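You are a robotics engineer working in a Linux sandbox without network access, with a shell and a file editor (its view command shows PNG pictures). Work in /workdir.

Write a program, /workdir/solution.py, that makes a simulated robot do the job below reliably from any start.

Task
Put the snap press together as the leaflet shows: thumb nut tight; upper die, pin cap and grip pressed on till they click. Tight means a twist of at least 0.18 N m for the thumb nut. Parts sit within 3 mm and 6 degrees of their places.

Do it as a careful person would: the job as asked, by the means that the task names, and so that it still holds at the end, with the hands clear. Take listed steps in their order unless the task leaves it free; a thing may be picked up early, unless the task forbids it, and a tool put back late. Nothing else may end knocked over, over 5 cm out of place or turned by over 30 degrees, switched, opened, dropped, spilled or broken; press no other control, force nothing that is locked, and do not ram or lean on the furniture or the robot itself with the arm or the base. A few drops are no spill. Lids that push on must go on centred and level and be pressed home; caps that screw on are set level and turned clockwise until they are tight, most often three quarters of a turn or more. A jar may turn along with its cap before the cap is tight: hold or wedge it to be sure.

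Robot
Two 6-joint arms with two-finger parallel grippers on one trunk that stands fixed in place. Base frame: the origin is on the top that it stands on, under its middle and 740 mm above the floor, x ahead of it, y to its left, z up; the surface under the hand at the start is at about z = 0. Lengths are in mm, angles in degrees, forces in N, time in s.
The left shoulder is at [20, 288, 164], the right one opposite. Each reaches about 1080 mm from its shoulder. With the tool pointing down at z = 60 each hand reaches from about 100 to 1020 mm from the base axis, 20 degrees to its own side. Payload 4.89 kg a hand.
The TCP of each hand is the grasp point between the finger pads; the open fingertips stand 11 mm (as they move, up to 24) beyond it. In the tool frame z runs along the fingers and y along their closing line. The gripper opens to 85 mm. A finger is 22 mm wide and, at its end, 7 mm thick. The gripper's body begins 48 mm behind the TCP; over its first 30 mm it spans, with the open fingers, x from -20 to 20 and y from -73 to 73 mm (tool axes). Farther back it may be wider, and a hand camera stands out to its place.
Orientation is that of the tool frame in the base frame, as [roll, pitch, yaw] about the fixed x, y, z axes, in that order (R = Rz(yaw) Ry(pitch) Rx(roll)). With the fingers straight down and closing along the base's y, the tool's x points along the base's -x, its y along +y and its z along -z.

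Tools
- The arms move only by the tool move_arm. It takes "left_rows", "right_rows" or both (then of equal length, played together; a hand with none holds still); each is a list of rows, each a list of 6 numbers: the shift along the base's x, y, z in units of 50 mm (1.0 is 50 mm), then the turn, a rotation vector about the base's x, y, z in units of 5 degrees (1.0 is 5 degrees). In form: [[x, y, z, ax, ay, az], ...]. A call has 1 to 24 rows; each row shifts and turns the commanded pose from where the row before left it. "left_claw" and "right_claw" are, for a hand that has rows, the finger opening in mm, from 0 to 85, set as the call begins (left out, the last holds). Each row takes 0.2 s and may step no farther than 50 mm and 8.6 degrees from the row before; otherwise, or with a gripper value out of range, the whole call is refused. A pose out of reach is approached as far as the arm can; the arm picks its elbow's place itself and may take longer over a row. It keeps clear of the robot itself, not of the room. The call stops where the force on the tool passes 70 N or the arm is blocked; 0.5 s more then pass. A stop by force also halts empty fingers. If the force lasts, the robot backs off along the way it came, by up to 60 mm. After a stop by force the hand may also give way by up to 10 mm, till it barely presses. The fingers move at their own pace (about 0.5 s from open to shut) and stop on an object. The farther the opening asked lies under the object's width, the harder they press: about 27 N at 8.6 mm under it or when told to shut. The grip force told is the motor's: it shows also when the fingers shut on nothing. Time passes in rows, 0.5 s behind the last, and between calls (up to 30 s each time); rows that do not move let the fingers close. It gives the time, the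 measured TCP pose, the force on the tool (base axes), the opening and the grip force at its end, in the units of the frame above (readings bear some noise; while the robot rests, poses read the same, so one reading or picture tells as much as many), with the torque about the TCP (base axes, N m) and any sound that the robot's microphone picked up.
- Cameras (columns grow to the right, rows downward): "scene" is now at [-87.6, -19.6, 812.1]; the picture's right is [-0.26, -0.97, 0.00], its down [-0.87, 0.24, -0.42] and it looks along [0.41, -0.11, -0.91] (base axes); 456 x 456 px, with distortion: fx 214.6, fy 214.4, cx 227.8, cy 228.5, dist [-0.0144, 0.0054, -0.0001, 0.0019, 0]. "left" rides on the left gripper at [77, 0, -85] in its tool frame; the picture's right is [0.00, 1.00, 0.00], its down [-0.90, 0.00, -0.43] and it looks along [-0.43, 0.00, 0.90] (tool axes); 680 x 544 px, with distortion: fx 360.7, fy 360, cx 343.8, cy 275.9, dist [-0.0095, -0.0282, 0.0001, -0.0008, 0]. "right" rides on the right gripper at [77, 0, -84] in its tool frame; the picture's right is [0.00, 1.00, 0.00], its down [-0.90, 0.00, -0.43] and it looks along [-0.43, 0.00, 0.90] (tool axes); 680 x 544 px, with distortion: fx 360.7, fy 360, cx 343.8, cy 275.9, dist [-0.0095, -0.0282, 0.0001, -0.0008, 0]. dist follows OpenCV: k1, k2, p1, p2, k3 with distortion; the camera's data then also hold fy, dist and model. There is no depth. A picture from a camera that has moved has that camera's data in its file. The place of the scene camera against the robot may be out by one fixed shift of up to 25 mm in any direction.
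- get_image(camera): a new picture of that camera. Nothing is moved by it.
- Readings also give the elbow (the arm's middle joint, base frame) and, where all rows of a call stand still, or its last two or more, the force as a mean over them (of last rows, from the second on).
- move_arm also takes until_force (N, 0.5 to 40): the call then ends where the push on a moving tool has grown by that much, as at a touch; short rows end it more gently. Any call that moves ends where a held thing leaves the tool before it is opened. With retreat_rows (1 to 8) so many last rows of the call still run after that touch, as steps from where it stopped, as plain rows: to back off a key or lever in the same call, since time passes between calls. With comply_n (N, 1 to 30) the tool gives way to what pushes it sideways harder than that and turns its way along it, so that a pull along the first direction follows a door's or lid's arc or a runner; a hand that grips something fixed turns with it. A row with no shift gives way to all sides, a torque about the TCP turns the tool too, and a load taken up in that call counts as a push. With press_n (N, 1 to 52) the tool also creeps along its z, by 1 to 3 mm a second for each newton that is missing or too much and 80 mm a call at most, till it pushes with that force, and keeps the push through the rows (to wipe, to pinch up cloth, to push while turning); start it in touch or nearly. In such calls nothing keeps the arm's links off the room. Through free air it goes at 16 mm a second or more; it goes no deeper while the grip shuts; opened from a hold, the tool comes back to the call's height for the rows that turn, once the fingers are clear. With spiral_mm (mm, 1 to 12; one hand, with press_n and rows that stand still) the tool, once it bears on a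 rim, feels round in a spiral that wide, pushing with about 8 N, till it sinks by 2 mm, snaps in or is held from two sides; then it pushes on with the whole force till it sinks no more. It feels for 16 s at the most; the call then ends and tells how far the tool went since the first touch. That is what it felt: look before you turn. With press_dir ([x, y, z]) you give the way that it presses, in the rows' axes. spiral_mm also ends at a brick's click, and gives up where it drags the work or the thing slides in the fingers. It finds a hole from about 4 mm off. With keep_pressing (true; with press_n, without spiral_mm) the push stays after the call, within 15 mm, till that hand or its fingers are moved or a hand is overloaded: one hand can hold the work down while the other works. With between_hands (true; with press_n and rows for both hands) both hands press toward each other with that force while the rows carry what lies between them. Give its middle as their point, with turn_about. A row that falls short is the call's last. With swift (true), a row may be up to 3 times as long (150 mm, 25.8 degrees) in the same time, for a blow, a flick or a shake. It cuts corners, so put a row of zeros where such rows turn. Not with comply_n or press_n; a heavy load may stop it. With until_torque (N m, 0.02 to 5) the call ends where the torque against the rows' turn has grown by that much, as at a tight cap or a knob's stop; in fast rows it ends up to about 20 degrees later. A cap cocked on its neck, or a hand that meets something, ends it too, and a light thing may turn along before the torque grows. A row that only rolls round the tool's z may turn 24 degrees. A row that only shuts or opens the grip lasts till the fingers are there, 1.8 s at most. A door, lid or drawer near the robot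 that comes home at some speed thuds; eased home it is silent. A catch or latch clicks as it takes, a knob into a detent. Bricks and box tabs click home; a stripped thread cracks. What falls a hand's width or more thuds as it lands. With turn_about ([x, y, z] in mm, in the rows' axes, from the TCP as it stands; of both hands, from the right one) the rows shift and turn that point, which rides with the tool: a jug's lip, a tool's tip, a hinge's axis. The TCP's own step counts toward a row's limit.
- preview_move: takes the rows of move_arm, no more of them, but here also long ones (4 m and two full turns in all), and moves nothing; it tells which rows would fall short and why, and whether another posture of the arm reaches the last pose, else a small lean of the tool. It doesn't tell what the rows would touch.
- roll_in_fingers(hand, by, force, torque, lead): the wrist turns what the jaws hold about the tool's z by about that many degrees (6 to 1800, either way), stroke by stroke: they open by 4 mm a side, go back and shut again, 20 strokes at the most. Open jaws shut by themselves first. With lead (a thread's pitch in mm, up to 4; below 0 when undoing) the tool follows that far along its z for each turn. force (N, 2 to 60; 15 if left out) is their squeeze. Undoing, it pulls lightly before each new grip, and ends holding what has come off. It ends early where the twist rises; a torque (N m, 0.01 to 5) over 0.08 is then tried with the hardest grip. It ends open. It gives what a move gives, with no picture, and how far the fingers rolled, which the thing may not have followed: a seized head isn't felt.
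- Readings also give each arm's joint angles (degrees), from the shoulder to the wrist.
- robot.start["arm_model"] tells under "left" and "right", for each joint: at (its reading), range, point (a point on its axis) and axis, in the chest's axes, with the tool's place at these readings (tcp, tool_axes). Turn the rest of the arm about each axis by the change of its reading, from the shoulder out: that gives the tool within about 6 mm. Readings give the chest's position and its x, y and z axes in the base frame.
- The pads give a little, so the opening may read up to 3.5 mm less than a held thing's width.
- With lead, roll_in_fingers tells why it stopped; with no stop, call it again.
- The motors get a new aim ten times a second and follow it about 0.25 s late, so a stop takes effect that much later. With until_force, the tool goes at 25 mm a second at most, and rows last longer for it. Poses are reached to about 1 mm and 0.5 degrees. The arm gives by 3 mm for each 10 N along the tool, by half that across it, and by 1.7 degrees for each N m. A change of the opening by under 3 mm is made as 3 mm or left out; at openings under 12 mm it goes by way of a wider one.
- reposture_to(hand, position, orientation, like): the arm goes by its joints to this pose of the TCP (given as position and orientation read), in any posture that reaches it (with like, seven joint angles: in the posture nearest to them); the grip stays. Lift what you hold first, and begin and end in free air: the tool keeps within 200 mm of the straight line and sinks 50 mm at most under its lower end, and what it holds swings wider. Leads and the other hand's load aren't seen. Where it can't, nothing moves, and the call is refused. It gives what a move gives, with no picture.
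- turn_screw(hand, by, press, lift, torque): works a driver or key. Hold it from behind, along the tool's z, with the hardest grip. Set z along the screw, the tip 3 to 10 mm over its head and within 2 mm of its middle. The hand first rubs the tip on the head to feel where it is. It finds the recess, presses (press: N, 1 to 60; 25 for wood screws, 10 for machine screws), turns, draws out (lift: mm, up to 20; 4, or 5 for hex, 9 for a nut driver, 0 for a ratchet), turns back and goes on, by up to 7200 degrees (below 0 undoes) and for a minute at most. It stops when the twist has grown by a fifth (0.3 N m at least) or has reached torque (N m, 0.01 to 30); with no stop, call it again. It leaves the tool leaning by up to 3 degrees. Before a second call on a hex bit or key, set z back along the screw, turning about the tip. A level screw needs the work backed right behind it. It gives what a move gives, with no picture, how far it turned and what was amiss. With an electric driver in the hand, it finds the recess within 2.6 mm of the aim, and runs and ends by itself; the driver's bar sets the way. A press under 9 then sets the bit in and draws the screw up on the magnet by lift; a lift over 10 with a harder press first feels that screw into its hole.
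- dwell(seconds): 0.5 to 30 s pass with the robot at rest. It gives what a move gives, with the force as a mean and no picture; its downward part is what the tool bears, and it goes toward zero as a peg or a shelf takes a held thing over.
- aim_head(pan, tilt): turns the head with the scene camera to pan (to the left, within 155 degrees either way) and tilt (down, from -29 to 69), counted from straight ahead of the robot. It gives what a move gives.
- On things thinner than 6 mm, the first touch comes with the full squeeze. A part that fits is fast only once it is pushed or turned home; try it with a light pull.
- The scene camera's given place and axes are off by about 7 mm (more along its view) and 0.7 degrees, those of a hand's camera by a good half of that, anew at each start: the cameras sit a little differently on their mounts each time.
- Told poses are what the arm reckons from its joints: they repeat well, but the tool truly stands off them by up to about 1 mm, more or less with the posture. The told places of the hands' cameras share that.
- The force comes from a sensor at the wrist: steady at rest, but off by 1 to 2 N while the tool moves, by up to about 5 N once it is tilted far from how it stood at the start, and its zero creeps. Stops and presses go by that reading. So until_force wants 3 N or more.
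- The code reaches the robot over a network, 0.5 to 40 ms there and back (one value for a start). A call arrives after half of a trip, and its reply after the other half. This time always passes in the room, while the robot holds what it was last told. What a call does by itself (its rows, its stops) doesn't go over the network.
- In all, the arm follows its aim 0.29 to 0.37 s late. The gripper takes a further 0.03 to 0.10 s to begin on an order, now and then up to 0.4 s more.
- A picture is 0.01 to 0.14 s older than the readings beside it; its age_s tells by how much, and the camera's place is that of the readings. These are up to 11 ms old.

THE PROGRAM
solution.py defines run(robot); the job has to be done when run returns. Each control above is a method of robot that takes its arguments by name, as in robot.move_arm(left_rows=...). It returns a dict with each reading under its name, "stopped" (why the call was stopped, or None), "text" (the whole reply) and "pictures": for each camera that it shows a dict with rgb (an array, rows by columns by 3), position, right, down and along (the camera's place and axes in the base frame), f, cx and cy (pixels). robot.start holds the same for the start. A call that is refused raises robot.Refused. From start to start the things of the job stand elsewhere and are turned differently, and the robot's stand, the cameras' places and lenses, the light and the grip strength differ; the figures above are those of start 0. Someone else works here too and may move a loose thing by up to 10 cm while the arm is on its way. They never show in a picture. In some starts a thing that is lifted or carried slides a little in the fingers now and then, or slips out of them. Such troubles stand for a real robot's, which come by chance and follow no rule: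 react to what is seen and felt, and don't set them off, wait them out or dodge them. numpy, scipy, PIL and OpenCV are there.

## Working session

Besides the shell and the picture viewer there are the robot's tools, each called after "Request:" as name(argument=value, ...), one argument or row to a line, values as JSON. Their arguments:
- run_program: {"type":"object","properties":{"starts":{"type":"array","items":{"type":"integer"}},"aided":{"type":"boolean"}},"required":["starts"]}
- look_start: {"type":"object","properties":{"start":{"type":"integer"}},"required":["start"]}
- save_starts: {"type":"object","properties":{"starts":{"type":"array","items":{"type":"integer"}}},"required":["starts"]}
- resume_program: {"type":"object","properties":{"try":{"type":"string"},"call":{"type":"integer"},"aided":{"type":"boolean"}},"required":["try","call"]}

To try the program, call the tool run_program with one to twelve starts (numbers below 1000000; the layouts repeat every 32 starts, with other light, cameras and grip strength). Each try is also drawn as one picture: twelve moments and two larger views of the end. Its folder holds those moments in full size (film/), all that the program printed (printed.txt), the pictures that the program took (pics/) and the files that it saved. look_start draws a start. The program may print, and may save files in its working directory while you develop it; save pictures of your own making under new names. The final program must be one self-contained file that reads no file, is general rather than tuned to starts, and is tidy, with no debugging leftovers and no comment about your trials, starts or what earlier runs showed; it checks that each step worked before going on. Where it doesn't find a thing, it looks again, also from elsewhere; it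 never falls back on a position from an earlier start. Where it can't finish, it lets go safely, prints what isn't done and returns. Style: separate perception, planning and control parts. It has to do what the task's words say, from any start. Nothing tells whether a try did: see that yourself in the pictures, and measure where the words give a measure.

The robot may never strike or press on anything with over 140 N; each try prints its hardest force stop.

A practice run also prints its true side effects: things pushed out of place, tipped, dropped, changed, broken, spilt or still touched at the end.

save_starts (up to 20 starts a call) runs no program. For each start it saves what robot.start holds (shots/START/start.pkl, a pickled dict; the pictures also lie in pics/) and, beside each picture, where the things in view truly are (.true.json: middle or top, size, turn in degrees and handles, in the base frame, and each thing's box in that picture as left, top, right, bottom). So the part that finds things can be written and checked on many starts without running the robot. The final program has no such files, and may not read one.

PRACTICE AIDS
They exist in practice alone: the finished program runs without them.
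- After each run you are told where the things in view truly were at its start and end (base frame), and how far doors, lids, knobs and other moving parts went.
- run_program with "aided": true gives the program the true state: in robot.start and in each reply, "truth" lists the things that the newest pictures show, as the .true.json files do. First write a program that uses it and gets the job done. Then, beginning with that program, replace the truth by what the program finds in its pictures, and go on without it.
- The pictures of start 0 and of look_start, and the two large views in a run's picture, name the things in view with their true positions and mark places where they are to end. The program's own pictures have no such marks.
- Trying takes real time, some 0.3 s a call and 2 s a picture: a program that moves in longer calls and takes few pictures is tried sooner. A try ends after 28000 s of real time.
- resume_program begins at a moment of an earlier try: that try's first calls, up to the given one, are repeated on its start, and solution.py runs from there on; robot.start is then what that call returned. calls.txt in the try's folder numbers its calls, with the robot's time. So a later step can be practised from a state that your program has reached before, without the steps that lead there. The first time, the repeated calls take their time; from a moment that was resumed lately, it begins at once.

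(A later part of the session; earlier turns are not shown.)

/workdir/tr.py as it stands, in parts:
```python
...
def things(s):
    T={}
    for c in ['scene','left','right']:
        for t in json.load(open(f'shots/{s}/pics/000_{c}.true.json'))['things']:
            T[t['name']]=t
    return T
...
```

```bash
cd /workdir && cat src/a_geometry.py src/b_models.py
```

```text
"""Puts the snap press together as its leaflet shows.

Lengths are in mm, angles in degrees, forces in N.  A pose is a 4 x 4 matrix.
The file has five parts: geometry and models, perception, planning, control,
and the job itself.
"""
import functools
import itertools
import math
from dataclasses import dataclass

import cv2
import numpy as np
from scipy.spatial.transform import Rotation


class Trouble(Exception):
    """A step went wrong in a way that another attempt may put right."""


# =============================================================================
# Geometry and models
# =============================================================================

SAME = np.eye(4)
UP = np.array([0.0, 0.0, 1.0])


def shift(x, y, z):
    pose = np.eye(4)
    pose[:3, 3] = x, y, z
    return pose


def turn(x, y, z):
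    """The pose that turns by this rotation vector."""
    pose = np.eye(4)
    pose[:3, :3] = cv2.Rodrigues(np.radians(np.array([x, y, z], float)))[0]
    return pose


def inverse(pose):
    back = np.eye(4)
    back[:3, :3] = pose[:3, :3].T
    back[:3, 3] = -pose[:3, 3] @ pose[:3, :3]
    return back


def carry(pose, points):
    return np.asarray(points, float) @ pose[:3, :3].T + pose[:3, 3]


def unit(vector):
    vector = np.asarray(vector, float)
    return vector / (np.linalg.norm(vector, axis=-1, keepdims=True) + 1e-12)


def rotation_vector(pose):
    return Rotation.from_matrix(pose[:3, :3]).as_rotvec(degrees=True)


def angle_between(a, b):
    return math.degrees(math.acos(np.clip(unit(a) @ unit(b), -1, 1)))


def pointing(axis):
    """The least turn that takes z to this direction."""
    hinge = np.cross(UP, unit(axis))
    hinge = unit(hinge) if np.linalg.norm(hinge) > 1e-9 else np.array([1.0, 0, 0])
    return turn(*hinge * angle_between(UP, axis))


def leaning(heading, tilt, roll=0):
    """A tool orientation: z points down, tilted towards the heading.

    With no roll the camera is on the upper side of the hand.
    """
    return turn(0, 0, heading) @ turn(0, -tilt, 0) @ turn(180, 0, 0) @ turn(0, 0, roll)


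def between(a, b, share):
    """The pose at this share of the straight way from a to b."""
    pose = turn(*share * rotation_vector(b @ inverse(a))) @ a
    pose[:3, 3] = a[:3, 3] + share * (b[:3, 3] - a[:3, 3])
    return pose


def spread(low, high, step):
    """Evenly spaced values from low to high, no more than a step apart."""
    return np.linspace(low, high, max(1, math.ceil(abs(high - low) / step - 1e-9)) + 1)


class Solids:
    """A set of boxes and cylinders that answers distance and sight queries.

    A row holds a frame (9 + 3 numbers), half sizes (3), whether it is round,
    and a margin that is added to distances from it.
    """

    def __init__(self, rows=()):
        self.rows = np.array(rows, float).reshape(-1, 17)
        self.axes = self.rows[:, :9].reshape(-1, 3, 3)
        self.centres = self.rows[:, 9:12]
        self.halves = self.rows[:, 12:15]
        self.round = self.rows[:, 15] > 0
        self.margins = self.rows[:, 16]

    @classmethod
    def one(cls, frame, halves, is_round):
        return cls([[*frame[:3, :3].ravel(), *frame[:3, 3], *halves, is_round, 0]])

    @classmethod
    def union(cls, sets):
        return cls(np.vstack([np.zeros((0, 17))] + [s.rows for s in sets]))

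    def __add__(self, other):
        return Solids.union([self, other])

    def moved(self, pose, margin=0.0):
        rows = self.rows.copy()
        rows[:, :9] = (pose[:3, :3] @ self.axes).reshape(-1, 9)
        rows[:, 9:12] = carry(pose, self.centres)
        rows[:, 16] += margin
        return Solids(rows)

    def grown(self, by):
        rows = self.rows.copy()
        rows[:, 12:15] += by
        return Solids(rows)

    def near(self, point, reach):
        return Solids(self.rows[self.distances(np.array([point]))[:, 0] < reach])

    def local(self, points):
        return (points[None] - self.centres[:, None]) @ self.axes

    def distances(self, points):
        """Signed distance of every point from every solid."""
        local = self.local(points)
        over = np.abs(local) - self.halves[:, None]
        radial = np.hypot(local[self.round, :, 0], local[self.round, :, 1])
        over[self.round, :, 0] = radial - self.halves[self.round, :1]
        over[self.round, :, 1] = -1e6
        outside = np.sqrt((np.maximum(over, 0) ** 2).sum(2))
        return outside + np.minimum(over.max(2), 0) + self.margins[:, None]

    def clearance(self, balls, cap=60.0):
        """Least gap to these balls (x, y, z, radius), told up to a cap."""
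        middle = balls[:, :3].mean(0)
        reach = (np.linalg.norm(balls[:, :3] - middle, axis=1) + balls[:, 3]).max()
        close = self.near(middle, reach + cap)
        return (close.distances(balls[:, :3]) - balls[:, 3]).min(initial=cap)

    def hide(self, points, eye):
        """Which points lie behind a solid as seen from the eye."""
        start = self.local(points)
        ray = self.local(np.array([eye])) - start
        ray[np.abs(ray) < 1e-9] = 1e-9
        halves = self.halves[:, None] - 0.15
        first, second = (-halves - start) / ray, (halves - start) / ray
        enter, leave = np.minimum(first, second), np.maximum(first, second)
        flat, slope = start[self.round, :, :2], ray[self.round, :, :2]
        a, b = (slope ** 2).sum(2), (slope * flat).sum(2)
        square = b * b - a * ((flat ** 2).sum(2) - halves[self.round, :, 0] ** 2)
        root = np.sqrt(np.maximum(square, 0))
        enter[self.round, :, 0], leave[self.round, :, 0] = (-b - root) / a, (-b + root) / a
        enter, leave = enter.max(2), leave.min(2)
        return ((leave > np.maximum(enter, 0)) & (enter < 1)).any(0)


class Shape:
    """A piece of a model: its solid, its edges and balls that cover its skin."""

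    solid = Solids()
    edges = np.zeros((0, 6))
    balls = np.zeros((0, 4))

    def contour(self, eye):
        """Points and tangents of the edges that depend on the viewpoint."""
        return np.zeros((0, 6))


def line_edges(a, b, step):
    a, b = np.asarray(a, float), np.asarray(b, float)
    count = max(2, round(np.linalg.norm(b - a) / step))
    shares = (np.arange(count)[:, None] + 0.5) / count
    return np.hstack([a + (b - a) * shares, np.tile(unit(b - a), (count, 1))])


def circle_edges(centre, axis, radius, step):
    across, along = pointing(axis)[:3, :2].T
    angles = np.linspace(0, 2 * np.pi, max(10, round(2 * np.pi * radius / step)), endpoint=False)[:, None]
    return np.hstack([np.asarray(centre) + radius * (across * np.cos(angles) + along * np.sin(angles)),
                      along * np.cos(angles) - across * np.sin(angles)])


class Line(Shape):
    def __init__(self, a, b, step=3):
        self.edges = line_edges(a, b, step)


class Ring(Shape):
    def __init__(self, centre, radius, axis=UP, step=2.5):
        self.edges = circle_edges(centre, axis, radius, step)


class Box(Shape):
    """A box; step is the spacing of its edge samples (None: no edges to be seen).

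    joined names the faces, such as '-z', along which it merges with a neighbour.
    """

    def __init__(self, xs, ys, zs, step=None, joined=(), frame=SAME, grid=8):
        self.spans = np.sort(np.array([xs, ys, zs], float))
        self.frame, self.grid = frame, grid
        self.solid = Solids.one(frame @ shift(*self.spans.mean(1)), np.ptp(self.spans, axis=1) / 2, False)
        lines = []
        for along, sides in itertools.product(range(3), itertools.product((0, 1), repeat=2)):
            across = [axis for axis in range(3) if axis != along]
            if step and not any("-+"[side] + "xyz"[axis] in joined for axis, side in zip(across, sides)):
                ends = np.empty((2, 3))
                ends[:, along] = self.spans[along]
                ends[:, across] = self.spans[across, sides]
                lines.append(line_edges(*carry(frame, ends), step))
        self.edges = np.vstack([Shape.edges] + lines)

    def balls(self):
        points = np.array(list(itertools.product(*(spread(*span, self.grid) for span in self.spans))))
        on_skin = (np.isclose(points, self.spans[:, 0]) | np.isclose(points, self.spans[:, 1])).any(1)
        return np.pad(carry(self.frame, points[on_skin]), ((0, 0), (0, 1)))

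    @property
    def corners(self):
        return carry(self.frame, list(itertools.product(*self.spans)))


class Rod(Shape):
    """A cylinder, or a cone if two radii are given; rims tells which ends show an edge."""

    def __init__(self, a, b, radius, step=None, rims="ab"):
        self.a, self.b = np.asarray(a, float), np.asarray(b, float)
        self.radii = np.broadcast_to(np.asarray(radius, float), 2)
        self.step, self.axis, self.length = step, unit(self.b - self.a), np.linalg.norm(self.b - self.a)
        self.solid = Solids.one(shift(*(self.a + self.b) / 2) @ pointing(self.axis),
                                (self.radii.min(), self.radii.min(), self.length / 2), True)
        if step:
            self.edges = np.vstack([Shape.edges] + [
                circle_edges(end, self.axis, r, step)
                for key, end, r in zip("ab", (self.a, self.b), self.radii) if key in rims])

    def hoops(self, shares, step):
        return np.vstack([circle_edges(self.a + share * (self.b - self.a), self.axis,
                                       np.interp(share, (0, 1), self.radii), step)[:, :3] for share in shares])

    def balls(self):
        return np.pad(self.hoops(spread(0, 1, 12 / self.length), 8), ((0, 0), (0, 1)))

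    def corners(self):
        return self.hoops((0, 1), 4)

    def contour(self, eye):
        height = (eye - self.a) @ self.axis
        outward = eye - self.a - height * self.axis
        radius = self.radii[0] + (self.radii[1] - self.radii[0]) * height / self.length
        cosine = radius / (np.linalg.norm(outward) + 1e-9)
        if not self.step or abs(cosine) >= 1:
            return super().contour(eye)
        outward = unit(outward)
        sideways = np.cross(self.axis, outward) * math.sqrt(1 - cosine ** 2)
        return np.vstack([line_edges(self.a + side * self.radii[0], self.b + side * self.radii[1], self.step)
                          for side in (outward * cosine + sideways, outward * cosine - sideways)])


def rod_balls(a, b, radius):
    shares = spread(0, 1, radius / np.linalg.norm(b - a))[:, None]
    return np.hstack([a + (b - a) * shares, np.full_like(shares, radius)])


class Link(Rod):
    """A rod with round ends, as the links of the robot have."""

    def balls(self):
        return rod_balls(self.a, self.b, self.radii[0])


class Model:
    """The shape of one rigid thing in its own frame."""

    def __init__(self, *shapes):
        self.shapes = shapes
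        self.solids = Solids.union([shape.solid for shape in shapes])
        self.edges = np.vstack([shape.edges for shape in shapes])

    def balls(self):
        return np.vstack([shape.balls for shape in self.shapes])

    def hulls(self):
        return [shape.corners for shape in self.shapes if len(shape.solid.rows)]

    def centre(self):
        corners = np.vstack(self.hulls)
        return (corners.min(0) + corners.max(0)) / 2

    def outline(self, eye):
        """Points and tangents of the edges that the thing itself does not hide."""
        edges = np.vstack([self.edges] + [shape.contour(eye) for shape in self.shapes])
        return edges[~self.solids.hide(edges[:, :3], eye)]


def upright(x, y, zs, radius, step=None, rims="ab"):
    return Rod((x, y, zs[0]), (x, y, zs[1]), radius, step, rims)


def section(zs, radius, rims="ab", step=2.0):
    """A stretch of a turned part, whose axis is z."""
    return upright(0, 0, zs, radius, step, rims)


# --- The press.  Its frame lies under the middle of its board: the threaded stud
# --- stands at -x, and the head reaches out to -y.

DIE_Y, POST_Y, STUD_X, DOWEL_X = -35.0, 5.0, -70.0, 60.0
PLATE_TOP, ANVIL_TOP, HEAD_TOP = 29.3, 43.0, 130.0
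PIVOT = (0.0, 30.0, 180.6)
FORK_HALF = 15.4
BOARD_TOP = 8.0

PRESS = Model(
    Box((-95, 95), (-110, 110), (0, 17.5)),
    Box((-35, 35), (-64, 86), (17.5, PLATE_TOP)),
    upright(0, DIE_Y, (PLATE_TOP, ANVIL_TOP), 14.2, 3), Ring((0, DIE_Y, ANVIL_TOP), 5.4),
    upright(0, DIE_Y, (100, HEAD_TOP), 18.95, 3), Ring((0, DIE_Y, HEAD_TOP), 11.8),
    Box((-13.6, 13.6), (-21, 13), (100, HEAD_TOP), 4, joined=("-y", "+y")),
    Box((-15, 15), (13, 50), (100, HEAD_TOP)),
    Box((-15, 15), (30, 68), (PLATE_TOP, HEAD_TOP)),
    Box((-15, 15), (68, 80), (PLATE_TOP, 95)),
    Box((-7.8, 7.8), (16, 42), (HEAD_TOP, 170)),
    *(Box((side * 7.8, side * FORK_HALF), (13.2, 46.8), (HEAD_TOP, 195.8), 3, joined=("-z",)) for side in (-1, 1)),
    *(Ring((side * FORK_HALF, *PIVOT[1:]), 4.55, (1, 0, 0)) for side in (-1, 1)),
    *(upright(x, POST_Y, (17.5, PLATE_TOP), 11.3, 3) for x in (STUD_X, DOWEL_X)),
    upright(STUD_X, POST_Y, (PLATE_TOP, 48), 3), upright(DOWEL_X, POST_Y, (PLATE_TOP, 45), 3))

SMALL_BOARD = Model(
    Box((-95, 95), (-85, 85), (0, 7.8), 8),
    Box((40, 80), (-75, 75), (7.8, 29.7), 8),
    *(upright(0, y, (7.8, 17.5), 6.7, 4) for y in (-45, 45)))

LEVER_BOARD = Model(
    Box((-109.7, 109.7), (-109.7, 109.7), (0, 7.8), 8),
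    Box((-95, -65), (55, 85), (7.8, 29.7), 6),
    upright(-80, -70, (7.8, 29.5), 4.3, 4),
    *(Box((-25, 25), (y - 3.9, y + 3.9), (7.8, 17.7), 6) for y in (-45, 45)),
    *(Box((50, 100), (y - 4.8, y + 4.8), (7.8, 17.7), 6) for y in (-5, 85)),
    *(Box((x - 3, x + 3), (y - 4.8, y + 4.8), (17.7, 24)) for x in (64.5, 85.5) for y in (-5, 85)))

LEAFLET = Model(
    Box((0, 4), (-210, 210), (0, 282), 12, frame=shift(-96.5, 0, 0) @ turn(0, 20, 0)),
    Box((-4, 0), (-210, 210), (0, 282), frame=shift(96.5, 0, 0) @ turn(0, -20, 0)),
    Box((-48, 48), (-210, 210), (0, 130)))

# --- The parts.  Each goes to its seat along its own -z.  A turned part has its
# --- origin in the middle of the end that goes first.

TANG = shift(0, -105, 0) @ turn(65, 0, 0)

MODELS = {
    "edge guide": Model(
        Box((-87, 77), (-14.9, 14.9), (0, 4.7), 4),
        Box((-39.8, 39.8), (-14.9, -11.5), (4.7, 20.4), 4, joined=("-z",)),
        *(Ring((x, 0, 4.7), 3.6) for x in (STUD_X, DOWEL_X))),
    "thumb nut": Model(section((0, 14.7), 13.9), Ring((0, 0, 14.7), 3), Ring((0, 0, 0), 3)),
    "lower die": Model(section((0, 11), 4, ""), section((11, 22), 9.5)),
    "guide bushing": Model(section((0, 2), (8.7, 10.2), "a"), section((2, 29), 10.2, "b"), section((29, 37), 15.3),
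                           Ring((0, 0, 37), 12.3), Ring((0, 0, 0), 7.7)),
    "return spring": Model(section((0, 26), 10.2)),
    "ram": Model(section((0, 6), 3, ""), section((6, 82), 7, "a", 3), section((82, 89.3), 12.5)),
    "upper die": Model(section((0, 16), 7), Ring((0, 0, 0), 4)),
    "press lever": Model(
        Box((-6.9, 6.9), (-105, 15), (-9.8, 9.8), 4),
        *(Ring((side * 6.9, 0, 0), 4.55, (1, 0, 0)) for side in (-1, 1)),
        Rod(*carry(TANG, [(0, 0, 0), (0, 0, 9)]), 6.9, 3, "b"),
        Rod(*carry(TANG, [(0, 0, 9), (0, 0, 57)]), 5, 3, "")),
    "pivot pin": Model(section((0, 9.5), 3, ""), section((9.5, 42), 4, "a"), section((42, 51.6), 9.5)),
    "pin cap": Model(section((0, 12.5), 10), section((12.5, 14), (10, 8.5), "b"), Ring((0, 0, 0), 4.2)),
    "lever grip": Model(section((0, 72), (10.3, 12.3), step=3)),
}

# --- The robot.  The left arm is the mirror image of the right one.

MIRROR = np.diag([1.0, -1, 1, 1])
SHOULDER = np.array([60.0, -420, 164])
UPPER_ARM, FOREARM, WRIST_OFFSET, WRIST_LINK, TOOL_LENGTH = 425.0, 392.0, 134.0, 100.0, 242.0
JOINT_RANGE = np.array([[-160, 160], [-90, 108], [6, 160], [-62, 268], [14, 166], [-170, 170]], float)
CAMERA_PLACE = np.array([77.0, 0, -85])
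FULL_OPENING = 85.0

ROOM = Model(
    Box((-400, 1000), (-1000, 1000), (-100, 0)),
    Box((800, 1000), (-1000, 1000), (0, 1000)),
    Box((200, 1000), (-1000, 1000), (730, 1000)),
    *(Box((100, 1000), (side * 740, side * 1000), (0, 1000)) for side in (-1, 1)),
    upright(0, 0, (0, 150), 62), Rod((0, 0, 100), (-60, 0, 900), 35),
    *(upright(SHOULDER[0], side * SHOULDER[1], (0, 235), 75) for side in (-1, 1)))


def fingertip(opening):
    """How far the fingertips stand beyond the TCP: they swing forward as they shut."""
    return math.sqrt(57.5 ** 2 - (opening / 2 - 5.7) ** 2) - 33.5


@functools.lru_cache(maxsize=None)
def hand_model(opening):
    """The gripper with its camera in the tool frame, at an opening in whole mm."""
    tip, half = fingertip(opening), opening / 2
    swing = math.radians(46 * (1 - opening / FULL_OPENING) - 7)
    shapes = [Link((0, 0, -150), (0, 0, -128), 39), Rod((0, 0, -115), (0, 0, -102), 39),
              Box((-20, 20), (-38, 38), (-103, -62), grid=20),
              Box((-58, -32), (-20, 20), (-120, -82), grid=13),
              Box((-14, 14), (-16, 16), (-28, 0), frame=shift(74, 0, -87) @ turn(0, -25.5, 0), grid=14),
              Link((38, 0, -122), (66, 0, -108), 10)]
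    for side in (-1, 1):
        knuckle = (side * (30.6 + 31.7 * math.cos(swing)), -83.5 + 31.7 * math.sin(swing))
        heel = (side * (half + 25.5), tip - 51)
        shapes += [Box((-11, 11), (side * half, side * (half + 7.5)), (tip - 37.5, tip), grid=7.5),
                   Box((-9, 9), (side * (half + 7.5), side * (half + 13.5)), (tip - 40, tip - 4), grid=9)]
        for x in (-1, 1):
            shapes += [Link((x * 7, *knuckle), (x * 7, *heel), 8),
                       Link((x * 12.5, side * 13.2, -77.5), (x * 8, side * (half + 7.6), tip - 44.5), 7.5)]
    return Model(*shapes)


def pad_model(opening):
    """The sharp edges of the finger pads that the hand's own camera sees."""
    tip, lines = fingertip(opening) - 0.8, []
    for side in (-1, 1):
        face, seam, back = (side * (opening / 2 + depth) for depth in (0, 1.25, 6.5))
        lines += [Line((11, seam, tip - 36), (11, seam, tip - 5), 2),
                  Line((11, back, tip - 36), (11, back, tip - 5), 2),
                  Line((11, seam, tip - 37.5), (11, back, tip - 37.5), 1),
                  Line((-11, face, tip - 36), (-11, face, tip - 5), 2),
                  Line((-7, face, tip), (7, face, tip), 2),
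                  Line((10, seam, tip - 1.2), (10, back, tip - 1.2), 1)]
    return Model(*lines)


def arm_chain(side, joints):
    """The tool pose at these joint angles, and the links as (end, end, radius)."""
    pan, lift, elbow, pitch, yaw, roll = np.radians(joints)
    ahead = np.array([math.cos(pan), math.sin(pan), 0])
    across = np.array([-ahead[1], ahead[0], 0])

    def along(angle):
        return ahead * math.sin(angle) + UP * math.cos(angle)

    bend = SHOULDER + UPPER_ARM * along(lift)
    wrist = bend + FOREARM * along(lift + elbow)
    link = along(lift + elbow - pitch + math.pi / 2)
    centre = wrist + WRIST_OFFSET * across + WRIST_LINK * link
    z = along(lift + elbow - pitch + math.pi) * math.sin(yaw) + across * math.cos(yaw)
    x = -link * math.cos(roll) - np.cross(z, link) * math.sin(roll)
    pose = np.eye(4)
    pose[:3] = np.column_stack([x, np.cross(z, x), z, centre + TOOL_LENGTH * z])
    links = [(SHOULDER + 138 * across, bend + 138 * across, 62), (bend + 138 * across, bend, 62),
             (bend + 7 * across, wrist + 7 * across, 48), (wrist - 10 * across, wrist + 134 * across, 50),
             (centre - 120 * link, centre + 10 * link, 50), (centre - 20 * z, centre + 80 * z, 48)]
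    if side == "left":
        flip = MIRROR[:3, :3]
        return MIRROR @ pose @ MIRROR, [(flip @ a, flip @ b, radius) for a, b, radius in links]
    return pose, links


def arm_joints(side, pose, slack=0.0):
    """The elbow-up joint angles that reach a tool pose, or None."""
    if side == "left":
        pose = MIRROR @ pose @ MIRROR
    x, z = pose[:3, 0], pose[:3, 2]
    centre = pose[:3, 3] - TOOL_LENGTH * z - SHOULDER
    reach = math.hypot(centre[0], centre[1])
    if reach < WRIST_OFFSET + 30 - slack:
        return None
    pan = math.atan2(centre[1], centre[0]) - math.asin(WRIST_OFFSET / reach)
    ahead = np.array([math.cos(pan), math.sin(pan), 0])
    across = np.array([-ahead[1], ahead[0], 0])
    slope = math.atan2(z @ ahead, z[2]) % (2 * math.pi) - math.pi / 2
    link = ahead * math.sin(slope) + UP * math.cos(slope)
    wrist = centre - WRIST_OFFSET * across - WRIST_LINK * link
    cosine = (wrist @ wrist - UPPER_ARM ** 2 - FOREARM ** 2) / (2 * UPPER_ARM * FOREARM)
    if abs(cosine) > 1:
        return None
    elbow = math.acos(cosine)
    lift = math.atan2(wrist @ ahead, wrist[2]) - math.atan2(FOREARM * math.sin(elbow), UPPER_ARM + FOREARM * cosine)
    joints = np.degrees([pan, lift, elbow, lift + elbow + math.pi / 2 - slope,
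                         math.acos(np.clip(z @ across, -1, 1)), math.atan2(-x @ np.cross(z, link), -x @ link)])
    within = np.all(joints >= JOINT_RANGE[:, 0] - slack) and np.all(joints <= JOINT_RANGE[:, 1] + slack)
    return joints if within else None
```

```bash
cd /workdir && cat src/d_planning.py src/e_control.py dev/collect.py
```

```text
# =============================================================================
# Planning
# =============================================================================

TRAVEL_GAP = 14.0
JOINT_LEVERS = np.array([800, 900, 700, 400, 320, 130]) * math.pi / 180
LIMP = 12.0


def arm_solids(side, pose, opening):
    """An arm with its hand as an obstacle for the other one."""
    links = arm_chain(side, arm_joints(side, pose, LIMP))[1]
    rods = [Rod(a - unit(b - a) * radius * 0.8, b + unit(b - a) * radius * 0.8, radius).solid for a, b, radius in links]
    return Solids.union(rods).moved(SAME, -12) + hand_model(round(opening)).solids.moved(pose, -4)


class Space:
    """The room that one arm has among a set of obstacles."""

    def __init__(self, side, obstacles, opening, load=None):
        """load is (model, pose in the tool frame) of a part that is carried."""
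        self.side, self.obstacles = side, obstacles
        self.balls = hand_model(round(opening)).balls
        if load is not None:
            model, held = load
            self.balls = np.vstack([self.balls, np.pad(carry(held, model.balls[:, :3]), ((0, 0), (0, 1)))])

    def hand_gap(self, pose, cap=30.0):
        balls = np.hstack([carry(pose, self.balls[:, :3]), self.balls[:, 3:]])
        return self.obstacles.clearance(balls, cap)

    def arm_gap(self, joints, cap=30.0):
        pose, links = arm_chain(self.side, joints)
        chains = [rod_balls(*link) for link in links]
        far = np.vstack(chains[1:])
        gap = self.obstacles.clearance(np.vstack([far, chains[0][3:]]), cap)
        hand = np.hstack([carry(pose, [(0, 0, -120), (0, 0, -60), (0, 0, 0), (80, 0, -100)]), [[45], [70], [50], [28]]])
        for moving, fixed in ((np.vstack([hand, *chains[4:]]), chains[0]), (hand, chains[2])):
            apart = np.linalg.norm(moving[:, None, :3] - fixed[None, :, :3], axis=2)
            gap = min(gap, (apart - moving[:, 3:] - fixed[:, 3]).min())
        return gap

    def gap(self, joints, cap=30.0):
        return min(self.hand_gap(arm_chain(self.side, joints)[0], cap), self.arm_gap(joints, cap))

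    def gap_at(self, pose, cap=30.0):
        """The least gap with the tool at this pose; far below zero if it is out of reach."""
        joints = arm_joints(self.side, pose)
        return -1000.0 if joints is None else self.gap(joints, cap)

    def _leg_is_free(self, a, b, gap_a, gap_b):
        """Whether a straight move of the joints keeps its distance, as far as its ends allow."""
        length = np.linalg.norm((b - a) * JOINT_LEVERS) + 1e-6
        gone = 0.0
        while gone < length:
            need = min(TRAVEL_GAP, gap_a - 1 + 0.05 * gone, gap_b - 1 + 0.05 * (length - gone))
            gap = self.gap(a + (b - a) * gone / length, 70)
            if gap < need:
                return False
            gone += max(5.0, gap - need / 2)
        return True

    def _ways_out(self, joints):
        """Postures that the arm can reach by lifting or drawing back the tool."""
        pose, gap = arm_chain(self.side, joints)[0], self.gap(joints)
        ways = [joints]
        for up, back in ((50, 0), (0, 50), (60, 50), (130, 0), (120, 80), (220, 0), (220, 60)):
            way = arm_joints(self.side, shift(0, 0, up) @ pose @ shift(0, 0, -back), 4)
            if way is not None and self._leg_is_free(joints, way, gap, TRAVEL_GAP + 1):
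                ways.append(way)
        return ways

    def route(self, start, goal):
        """Postures that lead clear of everything from one tool pose to another, or None."""
        first, last = arm_joints(self.side, start, LIMP), arm_joints(self.side, goal, 4)
        if first is None or last is None:
            return None

        def free(a, b):
            return self._leg_is_free(a, b, self.gap(a), self.gap(b))

        def duration(path):
            return sum(np.abs(b - a).max() for a, b in zip(path, path[1:]))

        if free(first, last):
            return [first, last]
        pairs = list(itertools.product(self._ways_out(first), self._ways_out(last)))
        for path in sorted(([first, a, b, last] for a, b in pairs), key=duration):
            if free(path[1], path[2]):
                return path
        dice = np.random.default_rng(0)
        for _ in range(300):
            a, b = pairs[dice.integers(len(pairs))]
            via = np.clip(a + (b - a) * dice.random() + dice.normal(0, 22, 6), *JOINT_RANGE.T)
            if self.gap(via) > TRAVEL_GAP + 5 and free(a, via) and free(via, b):
                return [first, a, via, b, last]
        return None


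def viewpoint(target, distance, heading, tilt, roll=180):
    """The tool pose from which the hand's camera sees a target well clear of the fingers."""
    return (shift(*target) @ leaning(heading, tilt, roll) @ shift(0, 0, -distance)
            @ turn(0, 15, 0) @ shift(*-CAMERA_PLACE))


# =============================================================================
# Control
# =============================================================================

class Dropped(Trouble):
    """The held part has left the fingers."""


class Hand:
    """One arm with its gripper and camera.

    aim is the pose that the arm is being told to keep; in contact it lies
    beyond the measured pose by as much as the arm gives.
    """

    def __init__(self, robot, side, readings):
        self.robot, self.side, self.readings = robot, side, readings
        self.aim = self.pose
        self.mount = None

    @property
    def pose(self):
        pose = shift(*self.readings[self.side + "_position"])
        pose[:3, :3] = Rotation.from_euler("xyz", self.readings[self.side + "_orientation"], degrees=True).as_matrix()
        return pose

    @property
    def opening(self):
        return float(np.clip(self.readings[self.side + "_opening"], 0, FULL_OPENING + 1))

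    @property
    def force(self):
        return np.array(self.readings[self.side + "_contact_force"], float)

    @property
    def torque(self):
        return np.array(self.readings[self.side + "_wrist_torque"], float)

    def play(self, poses, claw=None, **options):
        """Runs through poses, a row for each; tells whether a touch that was asked for ended it."""
        for first in range(0, len(poses), 24):
            rows = []
            for pose in poses[first:first + 24]:
                rows.append([*(pose[:3, 3] - self.aim[:3, 3]) / 50, *rotation_vector(pose @ inverse(self.aim)) / 5])
                self.aim = pose
            call = {self.side + "_rows": np.round(rows, 5).tolist(), **options}
            if claw is not None:
                call[self.side + "_claw"] = float(np.clip(claw, 0, FULL_OPENING))
            reply = self.robot.move_arm(**call)
            self.readings.update(reply)
            stop = reply["stopped"]
            if stop:
                self.aim = self.pose
                if "left the tool" in stop:
                    raise Dropped("the part slipped out of the fingers")
                if "as was asked" not in stop:
                    raise Trouble(f"the {self.side} arm {stop}")
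                return True
        return False

    def line(self, goal, step=25.0, **options):
        """Moves straight to a pose, by so many mm a row."""
        count = max(np.linalg.norm(goal[:3, 3] - self.aim[:3, 3]) / step,
                    np.linalg.norm(rotation_vector(goal @ inverse(self.aim))) / 7, 0.5)
        return self.play([between(self.aim, goal, share) for share in spread(0, 1, 1 / count)[1:]], **options)

    def rest(self, rows=2, claw=None):
        """Stands still, so that the fingers finish moving and the force is a mean."""
        self.play([self.aim] * rows, claw)

    def settle(self, goal, within=0.3):
        """In free air: corrects the aim till the measured pose is the goal."""
        for _ in range(4):
            error = goal @ inverse(self.pose)
            off = np.linalg.norm(goal[:3, 3] - self.pose[:3, 3])
            if off < within and np.linalg.norm(rotation_vector(error)) < within:
                break
            self.aim = self.pose
            self.line(goal)
        self.aim = self.pose

    def follow(self, postures, claw=None):
        """Travels through postures that were planned from where the arm stands."""
        poses = []
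        for a, b in zip(postures, postures[1:]):
            for count in itertools.count(1) if np.any(a != b) else ():
                leg = [arm_chain(self.side, a + (b - a) * share)[0] for share in np.linspace(0, 1, count + 1)]
                if all(np.linalg.norm(q[:3, 3] - p[:3, 3]) < 46
                       and np.linalg.norm(rotation_vector(q @ inverse(p))) < 8.4 for p, q in zip(leg, leg[1:])):
                    poses += leg[1:]
                    break
        self.aim = self.pose
        self.play(poses, claw)

    def look(self):
        """A new picture from the hand's camera."""
        picture = self.robot.get_image(camera=self.side)["pictures"][self.side]
        return View(picture, self.pose, self.opening, self.mount)

import pickle
def run(robot):
    rd=dict(robot.start); H={s:Hand(robot,s,rd) for s in('left','right')}
    T={t['name']:t for t in robot.start['truth']}
    y0=T['press frame']['centre'][1]; lf=T['press leaflet']
    world=ROOM.solids+PRESS.solids.moved(shift(330,y0,0))+LEAFLET.solids.moved(shift(*lf['centre'][:2],0)@turn(0,0,lf['yaw']+90))+Box((150,480),(-700,700),(0,100)).solid
    other={'left':'right','right':'left'}; data=[]
    def go(s,P,w=world):
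        o=H[other[s]]; sp=Space(s,w+arm_solids(o.side,o.pose,85),85)
        if sp.gap_at(P)<10: return False
        r=sp.route(H[s].pose,P)
        if r is None: return False
        H[s].follow(r); return True
    def shot(s,name):
        H[s].rest(1)
        r=robot.get_image(camera=s); data.append(dict(name=name,side=s,picture=r['pictures'][s],pose=H[s].pose,opening=H[s].opening,truth=r.get('truth')))
    def view(s,name,*a):
        if go(s,viewpoint(*a)): shot(s,name)
        else: print('no',s,name)
    for s in H: H[s].line(shift(0,0,350-H[s].pose[2,3])@H[s].pose,40)
    view('right','over',(330,-270,0),440,0,0); view('left','over',(330,210,0),440,0,0)
    for s,g in (('left',-1),('right',1)):
        yb=y0+(245 if s=='left' else -290)
        if s=='right': go('left',shift(330,500,360)@leaning(180,0))
        else: go('right',shift(330,-500,360)@leaning(180,0))
        view(s,'b0',(330,yb,10),300,0,0)
        view(s,'c0',(330,y0,100),270,g*20,20)
        view(s,'c1',(330,y0,100),250,g*80,50)
        view(s,'c2',(330,y0,100),250,g*140,35)
        view(s,'b1',(330,yb,10),290,g*150,25)
    pickle.dump(data,open('data.pkl','wb'))
```

```bash
cd /workdir && python3 -c "
from tr import *
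for t in (things(7) if not isinstance(things(7),dict) else things(7).values()): print(t)
" ; cat tr.py; cat dev/fit.py
```

```text
{'name': 'lower die', 'centre': [390.0, 230.0, 31.0], 'size': [19.0, 19.0, 23.0], 'yaw': 90.0, 'tilt': 0, 'foot_top_z': [19.0, 42.0], 'box': [636, -7, 667, 24]}
{'name': 'edge guide', 'centre': [340.0, -250.0, 29.0], 'size': [30.0, 164.0, 21.0], 'yaw': 0.0, 'tilt': 0, 'foot_top_z': [18.0, 39.0]}
{'name': 'guide bushing', 'centre': [204.0, 358.0, 13.0], 'size': [31.0, 29.0, 37.0], 'yaw': -121.0, 'tilt': 79, 'foot_top_z': [-10.0, 35.0]}
{'name': 'return spring', 'centre': [372.0, 172.0, 13.0], 'size': [21.0, 20.0, 26.0], 'yaw': -99.0, 'tilt': 0, 'foot_top_z': [0.0, 26.0], 'box': [567, -24, 606, 2]}
{'name': 'ram', 'centre': [390.0, 320.0, 53.0], 'size': [25.0, 25.0, 90.0], 'yaw': 90.0, 'tilt': 180, 'foot_top_z': [8.0, 98.0]}
{'name': 'press lever', 'centre': [415.0, -230.0, 40.0], 'size': [69.0, 14.0, 172.0], 'yaw': -90.0, 'tilt': 65, 'foot_top_z': [-28.0, 107.0], 'box': [39, 12, 246, 46]}
{'name': 'pivot pin', 'centre': [260.0, -175.0, 34.0], 'size': [19.0, 19.0, 52.0], 'yaw': 90.0, 'tilt': 180, 'foot_top_z': [8.0, 61.0]}
{'name': 'thumb nut', 'centre': [352.0, 375.0, 8.0], 'size': [28.0, 27.0, 15.0], 'yaw': 26.0, 'tilt': 0, 'foot_top_z': [0.0, 15.0]}
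{'name': 'upper die', 'centre': [270.0, 230.0, 16.0], 'size': [14.0, 14.0, 16.0], 'yaw': 90.0, 'tilt': 180, 'foot_top_z': [8.0, 24.0]}
{'name': 'pin cap', 'centre': [251.0, -221.0, 15.0], 'size': [20.0, 20.0, 14.0], 'yaw': -132.0, 'tilt': 0, 'foot_top_z': [8.0, 22.0]}
{'name': 'lever grip', 'centre': [314.0, -401.0, 12.0], 'size': [25.0, 25.0, 72.0], 'yaw': -85.0, 'tilt': 89, 'foot_top_z': [-5.0, 29.0]}
{'name': 'press leaflet', 'centre': [607.0, -220.0, 133.0], 'size': [420.0, 193.0, 265.0], 'yaw': -89.0, 'tilt': 0, 'foot_top_z': [0.0, 265.0], 'box': [-27, 132, 415, 438]}
{'name': 'small neck band', 'centre': [500.0, 347.0, 2.0], 'corners': [[468.0, 433.0, 1.0], [465.0, 268.0, 1.0], [534.0, 268.0, 2.0], [534.0, 433.0, 1.0]], 'top_z': 3.0, 'own_corners': [[465.0, 268.0, 1.0], [531.0, 267.0, 1.0], [534.0, 268.0, 2.0], [468.0, 268.0, 3.0]], 'lies_open': 0.56, 'box': [624, 93, 714, 166]}
{'name': 'press frame', 'centre': [330.0, 30.0, 98.0], 'size': [220.0, 190.0, 196.0], 'yaw': -90.0, 'tilt': 0, 'foot_top_z': [0.0, 196.0], 'box': [313, -33, 560, 45]}
{'name': 'lever board', 'centre': [340.0, -245.0, 15.0], 'size': [220.0, 220.0, 30.0], 'yaw': -90.0, 'tilt': 0, 'foot_top_z': [0.0, 30.0], 'box': [21, -32, 264, 79]}
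import json,glob,sys,pickle
def things(s):
    T={}
    for c in ['scene','left','right']:
        for t in json.load(open(f'shots/{s}/pics/000_{c}.true.json'))['things']:
            T[t['name']]=t
    return T
if __name__=='__main__':
    import collections
    names=collections.Counter()
    A={s:things(s) for s in range(32)}
    for s in A: names.update(A[s].keys())
    print(names)
    for n in ['press frame','small parts board','lever board','press leaflet','return spring','thumb nut']:
        print(n)
        for s in A:
            t=A[s].get(n)
            if t: print('  ',s,t['centre'],t.get('size'),t.get('yaw'),t.get('tilt'))
import pickle,numpy as np,cv2,math
from scipy.spatial.transform import Rotation as Rot
from PIL import Image
def rv(v): return Rot.from_rotvec(np.radians(np.asarray(v,float))).as_matrix()
A=lambda *v:np.array(v,float)
def perp(a):
    u=np.cross(a,[0.31,0.17,0.93]) if abs(a[2])<0.7 else np.cross(a,[0.95,0.3,0]); u/=np.linalg.norm(u); return u,np.cross(a,u)
class Box:
    def __init__(s,lo,hi,n=10,edges=True,R=np.eye(3),t=np.zeros(3),skip=()): s.lo,s.hi,s.n,s.e,s.R,s.t,s.skip=A(*lo),A(*hi),n,edges,R,t,skip
    def edges(s,o):
        P=[];T=[]
        if not s.e: return np.zeros((0,3)),np.zeros((0,3))
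        for k in range(3):
            i,j=(k+1)%3,(k+2)%3
            for a in (0,1):
                for b in (0,1):
                    if (i,a) in s.skip or (j,b) in s.skip: continue
                    p=np.zeros((s.n,3)); p[:,k]=s.lo[k]+(s.hi[k]-s.lo[k])*(np.arange(s.n)+.5)/s.n
                    p[:,i]=(s.lo,s.hi)[a][i]; p[:,j]=(s.lo,s.hi)[b][j]; P.append(p); T.append(np.tile(np.eye(3)[k],(s.n,1)))
        return np.vstack(P)@s.R.T+s.t,np.vstack(T)@s.R.T
    def hides(s,P,o):
        P=(P-s.t)@s.R; o=(o-s.t)@s.R
        d=o-P; d[np.abs(d)<1e-9]=1e-9
        t0=(s.lo+.15-P)/d; t1=(s.hi-.15-P)/d
        a=np.minimum(t0,t1).max(1); b=np.maximum(t0,t1).min(1)
        return (b>np.maximum(a,0))&(a<1)
class Ring:
    def __init__(s,c,ax,r,n=24): s.c,s.ax,s.r,s.n=A(*c),A(*ax),r,n
    def edges(s,o):
        u,v=perp(s.ax); t=np.arange(s.n)[:,None]*2*np.pi/s.n
        return s.c+s.r*(u*np.cos(t)+v*np.sin(t)),v*np.cos(t)-u*np.sin(t)
    def hides(s,P,o): return np.zeros(len(P),bool)
class Cyl:
    def __init__(s,a,b,r,n=24,m=8,rims=(1,1),r1=None,edges=True):
        s.a,s.b,s.r,s.n,s.m,s.rims,s.e=A(*a),A(*b),r,n,m,rims,edges; s.L=np.linalg.norm(s.b-s.a); s.ax=(s.b-s.a)/s.L; s.r1=r if r1 is None else r1
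    def edges(s,o):
        if not s.e: return np.zeros((0,3)),np.zeros((0,3))
        E=[Ring(c,s.ax,r,s.n).edges(o) for c,r,k in zip((s.a,s.b),(s.r,s.r1),s.rims) if k]
        w=o-s.a; h=w@s.ax; w=w-s.ax*h; D=np.linalg.norm(w); w=w/D; v=np.cross(s.ax,w); c=np.clip((s.r+(s.r1-s.r)*h/s.L)/D,-.999,.999)
        for sg in (-1,1):
            e=w*c+sg*v*math.sqrt(1-c*c); t=(np.arange(s.m)[:,None]+.5)/s.m
            p0=s.a+e*s.r; p1=s.b+e*s.r1
            E.append((p0+(p1-p0)*t,np.tile((p1-p0)/np.linalg.norm(p1-p0),(s.m,1))))
        return np.vstack([e[0] for e in E]),np.vstack([e[1] for e in E])
    def hides(s,P,o):
        d=o-P; q=P-s.a; dz=d@s.ax; qz=q@s.ax; dz[np.abs(dz)<1e-9]=1e-9
        d2=d-dz[:,None]*s.ax; q2=q-qz[:,None]*s.ax
        a=(d2*d2).sum(1)+1e-12; b=(d2*q2).sum(1); c=(q2*q2).sum(1)-(min(s.r,s.r1)-.15)**2; D=b*b-a*c; sq=np.sqrt(np.maximum(D,0))
        t0=(.15-qz)/dz; t1=(s.L-.15-qz)/dz
        lo=np.maximum(np.minimum(t0,t1),(-b-sq)/a); hi=np.minimum(np.maximum(t0,t1),(-b+sq)/a)
        return (D>0)&(hi>np.maximum(lo,0))&(lo<1)
def load(f):
    p=pickle.load(open(f+'.pkl','rb')); p['name']=f.split('/')[-1]
    C=np.column_stack([p['right'],p['down'],p['along']]); u,_,v=np.linalg.svd(C); p['C']=u@v
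    p['img']=cv2.GaussianBlur(np.sqrt(p['rgb'].astype(np.float32)/255+.02),(0,0),0.7)
    g=p['rgb'].max(2); 
    m=np.zeros(g.shape,np.uint8)
    if p.get('open',True):
        cv2.fillPoly(m,[np.array([(0,430),(50,410),(120,350),(165,325),(225,325),(228,400),(185,510),(490,510),(445,400),(445,325),(520,325),(570,350),(640,410),(680,430),(680,544),(0,544)])],1)
    p['mask']=m
    return p
def proj(p,o,C,P):
    q=(P-o)@C; x=q[:,:2]/np.maximum(q[:,2:],1); r2=np.minimum((x*x).sum(1,keepdims=True),2); k1,k2,p1,p2,k3=p['dist']
    xd=x*(1+r2*(k1+r2*(k2+r2*k3)))+np.c_[2*p1*x[:,0]*x[:,1]+p2*(r2[:,0]+2*x[:,0]**2),p1*(r2[:,0]+2*x[:,1]**2)+2*p2*x[:,0]*x[:,1]]
    return xd*[p['f'],p['fy']]+[p['cx'],p['cy']]
def campose(p,v):
    h=p['hand'][0]; n=p['name']
    e=A(*[v.get(f'{h}e{k}',0) for k in range(6)])+A(*[v.get(f'{n}_{k}',0) for k in range(6)])
    return p['position']+p['C']@e[:3],p['C']@rv(e[3:])
def samples(model,v,p,vis=False):
    o,C=campose(p,v); parts=model(v); Ps=[];Ts=[]
    for R,t,prims in parts:
        ol=(o-t)@R
        for pr in prims:
            P,T=pr.edges(ol); Ps.append(P@R.T+t); Ts.append(T@R.T)
    P=np.vstack(Ps);T=np.vstack(Ts); uv=proj(p,o,C,P)
    if not vis: return uv
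    ok=((P-o)@C[:,2]>20)
    for R,t,prims in parts:
        for pr in prims: ok&=~pr.hides((P-t)@R,(o-t)@R)
    tn=proj(p,o,C,P+T*.2)-uv; L=np.linalg.norm(tn,axis=1); tn/=L[:,None]+1e-9
    H,W=p['mask'].shape
    ok&=(uv[:,0]>3)&(uv[:,0]<W-4)&(uv[:,1]>3)&(uv[:,1]<H-4)
    ii=np.clip(uv.astype(int),0,[W-1,H-1]); ok&=p['mask'][ii[:,1],ii[:,0]]==0
    return uv,np.c_[-tn[:,1],tn[:,0]],ok
def match(p,uv,n,rng):
    s=np.arange(-rng-1,rng+1.01,.5); t=np.c_[n[:,1],-n[:,0]]; I=0
    for k in (-1,0,1):
        q=(uv[:,None]+n[:,None]*s[None,:,None]+k*t[:,None]).astype(np.float32)
        I=I+cv2.remap(p['img'],q[...,0],q[...,1],cv2.INTER_CUBIC,borderMode=cv2.BORDER_REPLICATE)/3
    g=np.linalg.norm(I[:,2:]-I[:,:-2],axis=2); s=s[1:-1]
    pk=np.zeros(g.shape,bool); pk[:,1:-1]=(g[:,1:-1]>=g[:,:-2])&(g[:,1:-1]>g[:,2:])
    sc=pk*g/(g+.06)*np.exp(-.5*(s/(rng*.6))**2); k=np.clip(sc.argmax(1),1,len(s)-2); i=np.arange(len(k))
    a,b,c=g[i,k-1],g[i,k],g[i,k+1]; off=s[k]+.5*np.clip(.5*(a-c)/np.minimum(a-2*b+c,-1e-9),-.5,.5)
    return off,np.where((sc.max(1)>0)&(b>.018),b/(b+.04),0)
def fit(model,v,free,views,ranges,verbose=True):
    v=dict(v); v0=dict(v); keys=list(free)
    for rng in ranges:
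        Js=[];rs=[];ws=[]
        for p in views:
            uv,n,ok=samples(model,v,p,True)
            if ok.sum()==0: continue
            off,w=match(p,uv[ok],n[ok],rng); J=np.zeros((ok.sum(),len(keys)))
            for j,k in enumerate(keys):
                if '_' in k and not k.startswith(p['name']+'_'): continue
                if k[1:2]=='e' and k[2:].isdigit() and k[0]!=p['hand'][0]: continue
                u=dict(v); u[k]=u.get(k,0)+.01
                J[:,j]=((samples(model,u,p)-uv)[ok]*n[ok]).sum(1)/.01
            Js.append(J);rs.append(off);ws.append(w)
        J=np.vstack(Js);r=np.concatenate(rs);w=np.concatenate(ws); dx=np.zeros(len(keys))
        pr=np.array([1/free[k]**2 for k in keys]); cur=np.array([v.get(k,0)-v0.get(k,0) for k in keys])
        for it in range(6):
            e=r-J@dx; ww=w/(1+(e/max(.5,rng/4))**2)**2/max(1,rng/3)**2
            H=J.T@(J*ww[:,None])+np.diag(pr); dx=np.linalg.solve(H,J.T@(ww*r)-pr*cur)
        for k,d in zip(keys,dx): v[k]=v.get(k,0)+d
    if verbose: print('n',len(r),'med',np.median(np.abs(e[w>0])).round(3),'inl',((np.abs(e)<.8)&(w>0)).mean().round(2))
    return v
def overlay(model,v,views,out,cols=3,size=420,pad=12):
    ims=[]
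    for p in views:
        uv,n,ok=samples(model,v,p,True); uv=uv[ok]; n=n[ok]
        if not len(uv): continue
        c=(uv.min(0)+uv.max(0))/2; S=size/((uv.max(0)-uv.min(0)).max()+2*pad)
        M=np.array([[S,0,size/2-S*c[0]],[0,S,size/2-S*c[1]]])
        im=cv2.warpAffine((255*(p['rgb']/255)**.7).astype(np.uint8),M,(size,size),flags=cv2.INTER_CUBIC)
        for q in uv: 
            x,y=np.round(M[:,:2]@q+M[:,2]).astype(int); im[max(y-1,0):y+1,max(x-1,0):x+1]=(255,0,255)
        cv2.putText(im,p['name'],(3,14),0,.5,(255,255,0)); ims.append(im)
    while len(ims)%cols: ims.append(np.zeros_like(ims[0]))
    Image.fromarray(np.vstack([np.hstack(ims[i:i+cols]) for i in range(0,len(ims),cols)])).save(out)
def show(v,keys): print(' '.join(f'{k}={v.get(k,0):.2f}' for k in keys if '_' not in k))
```

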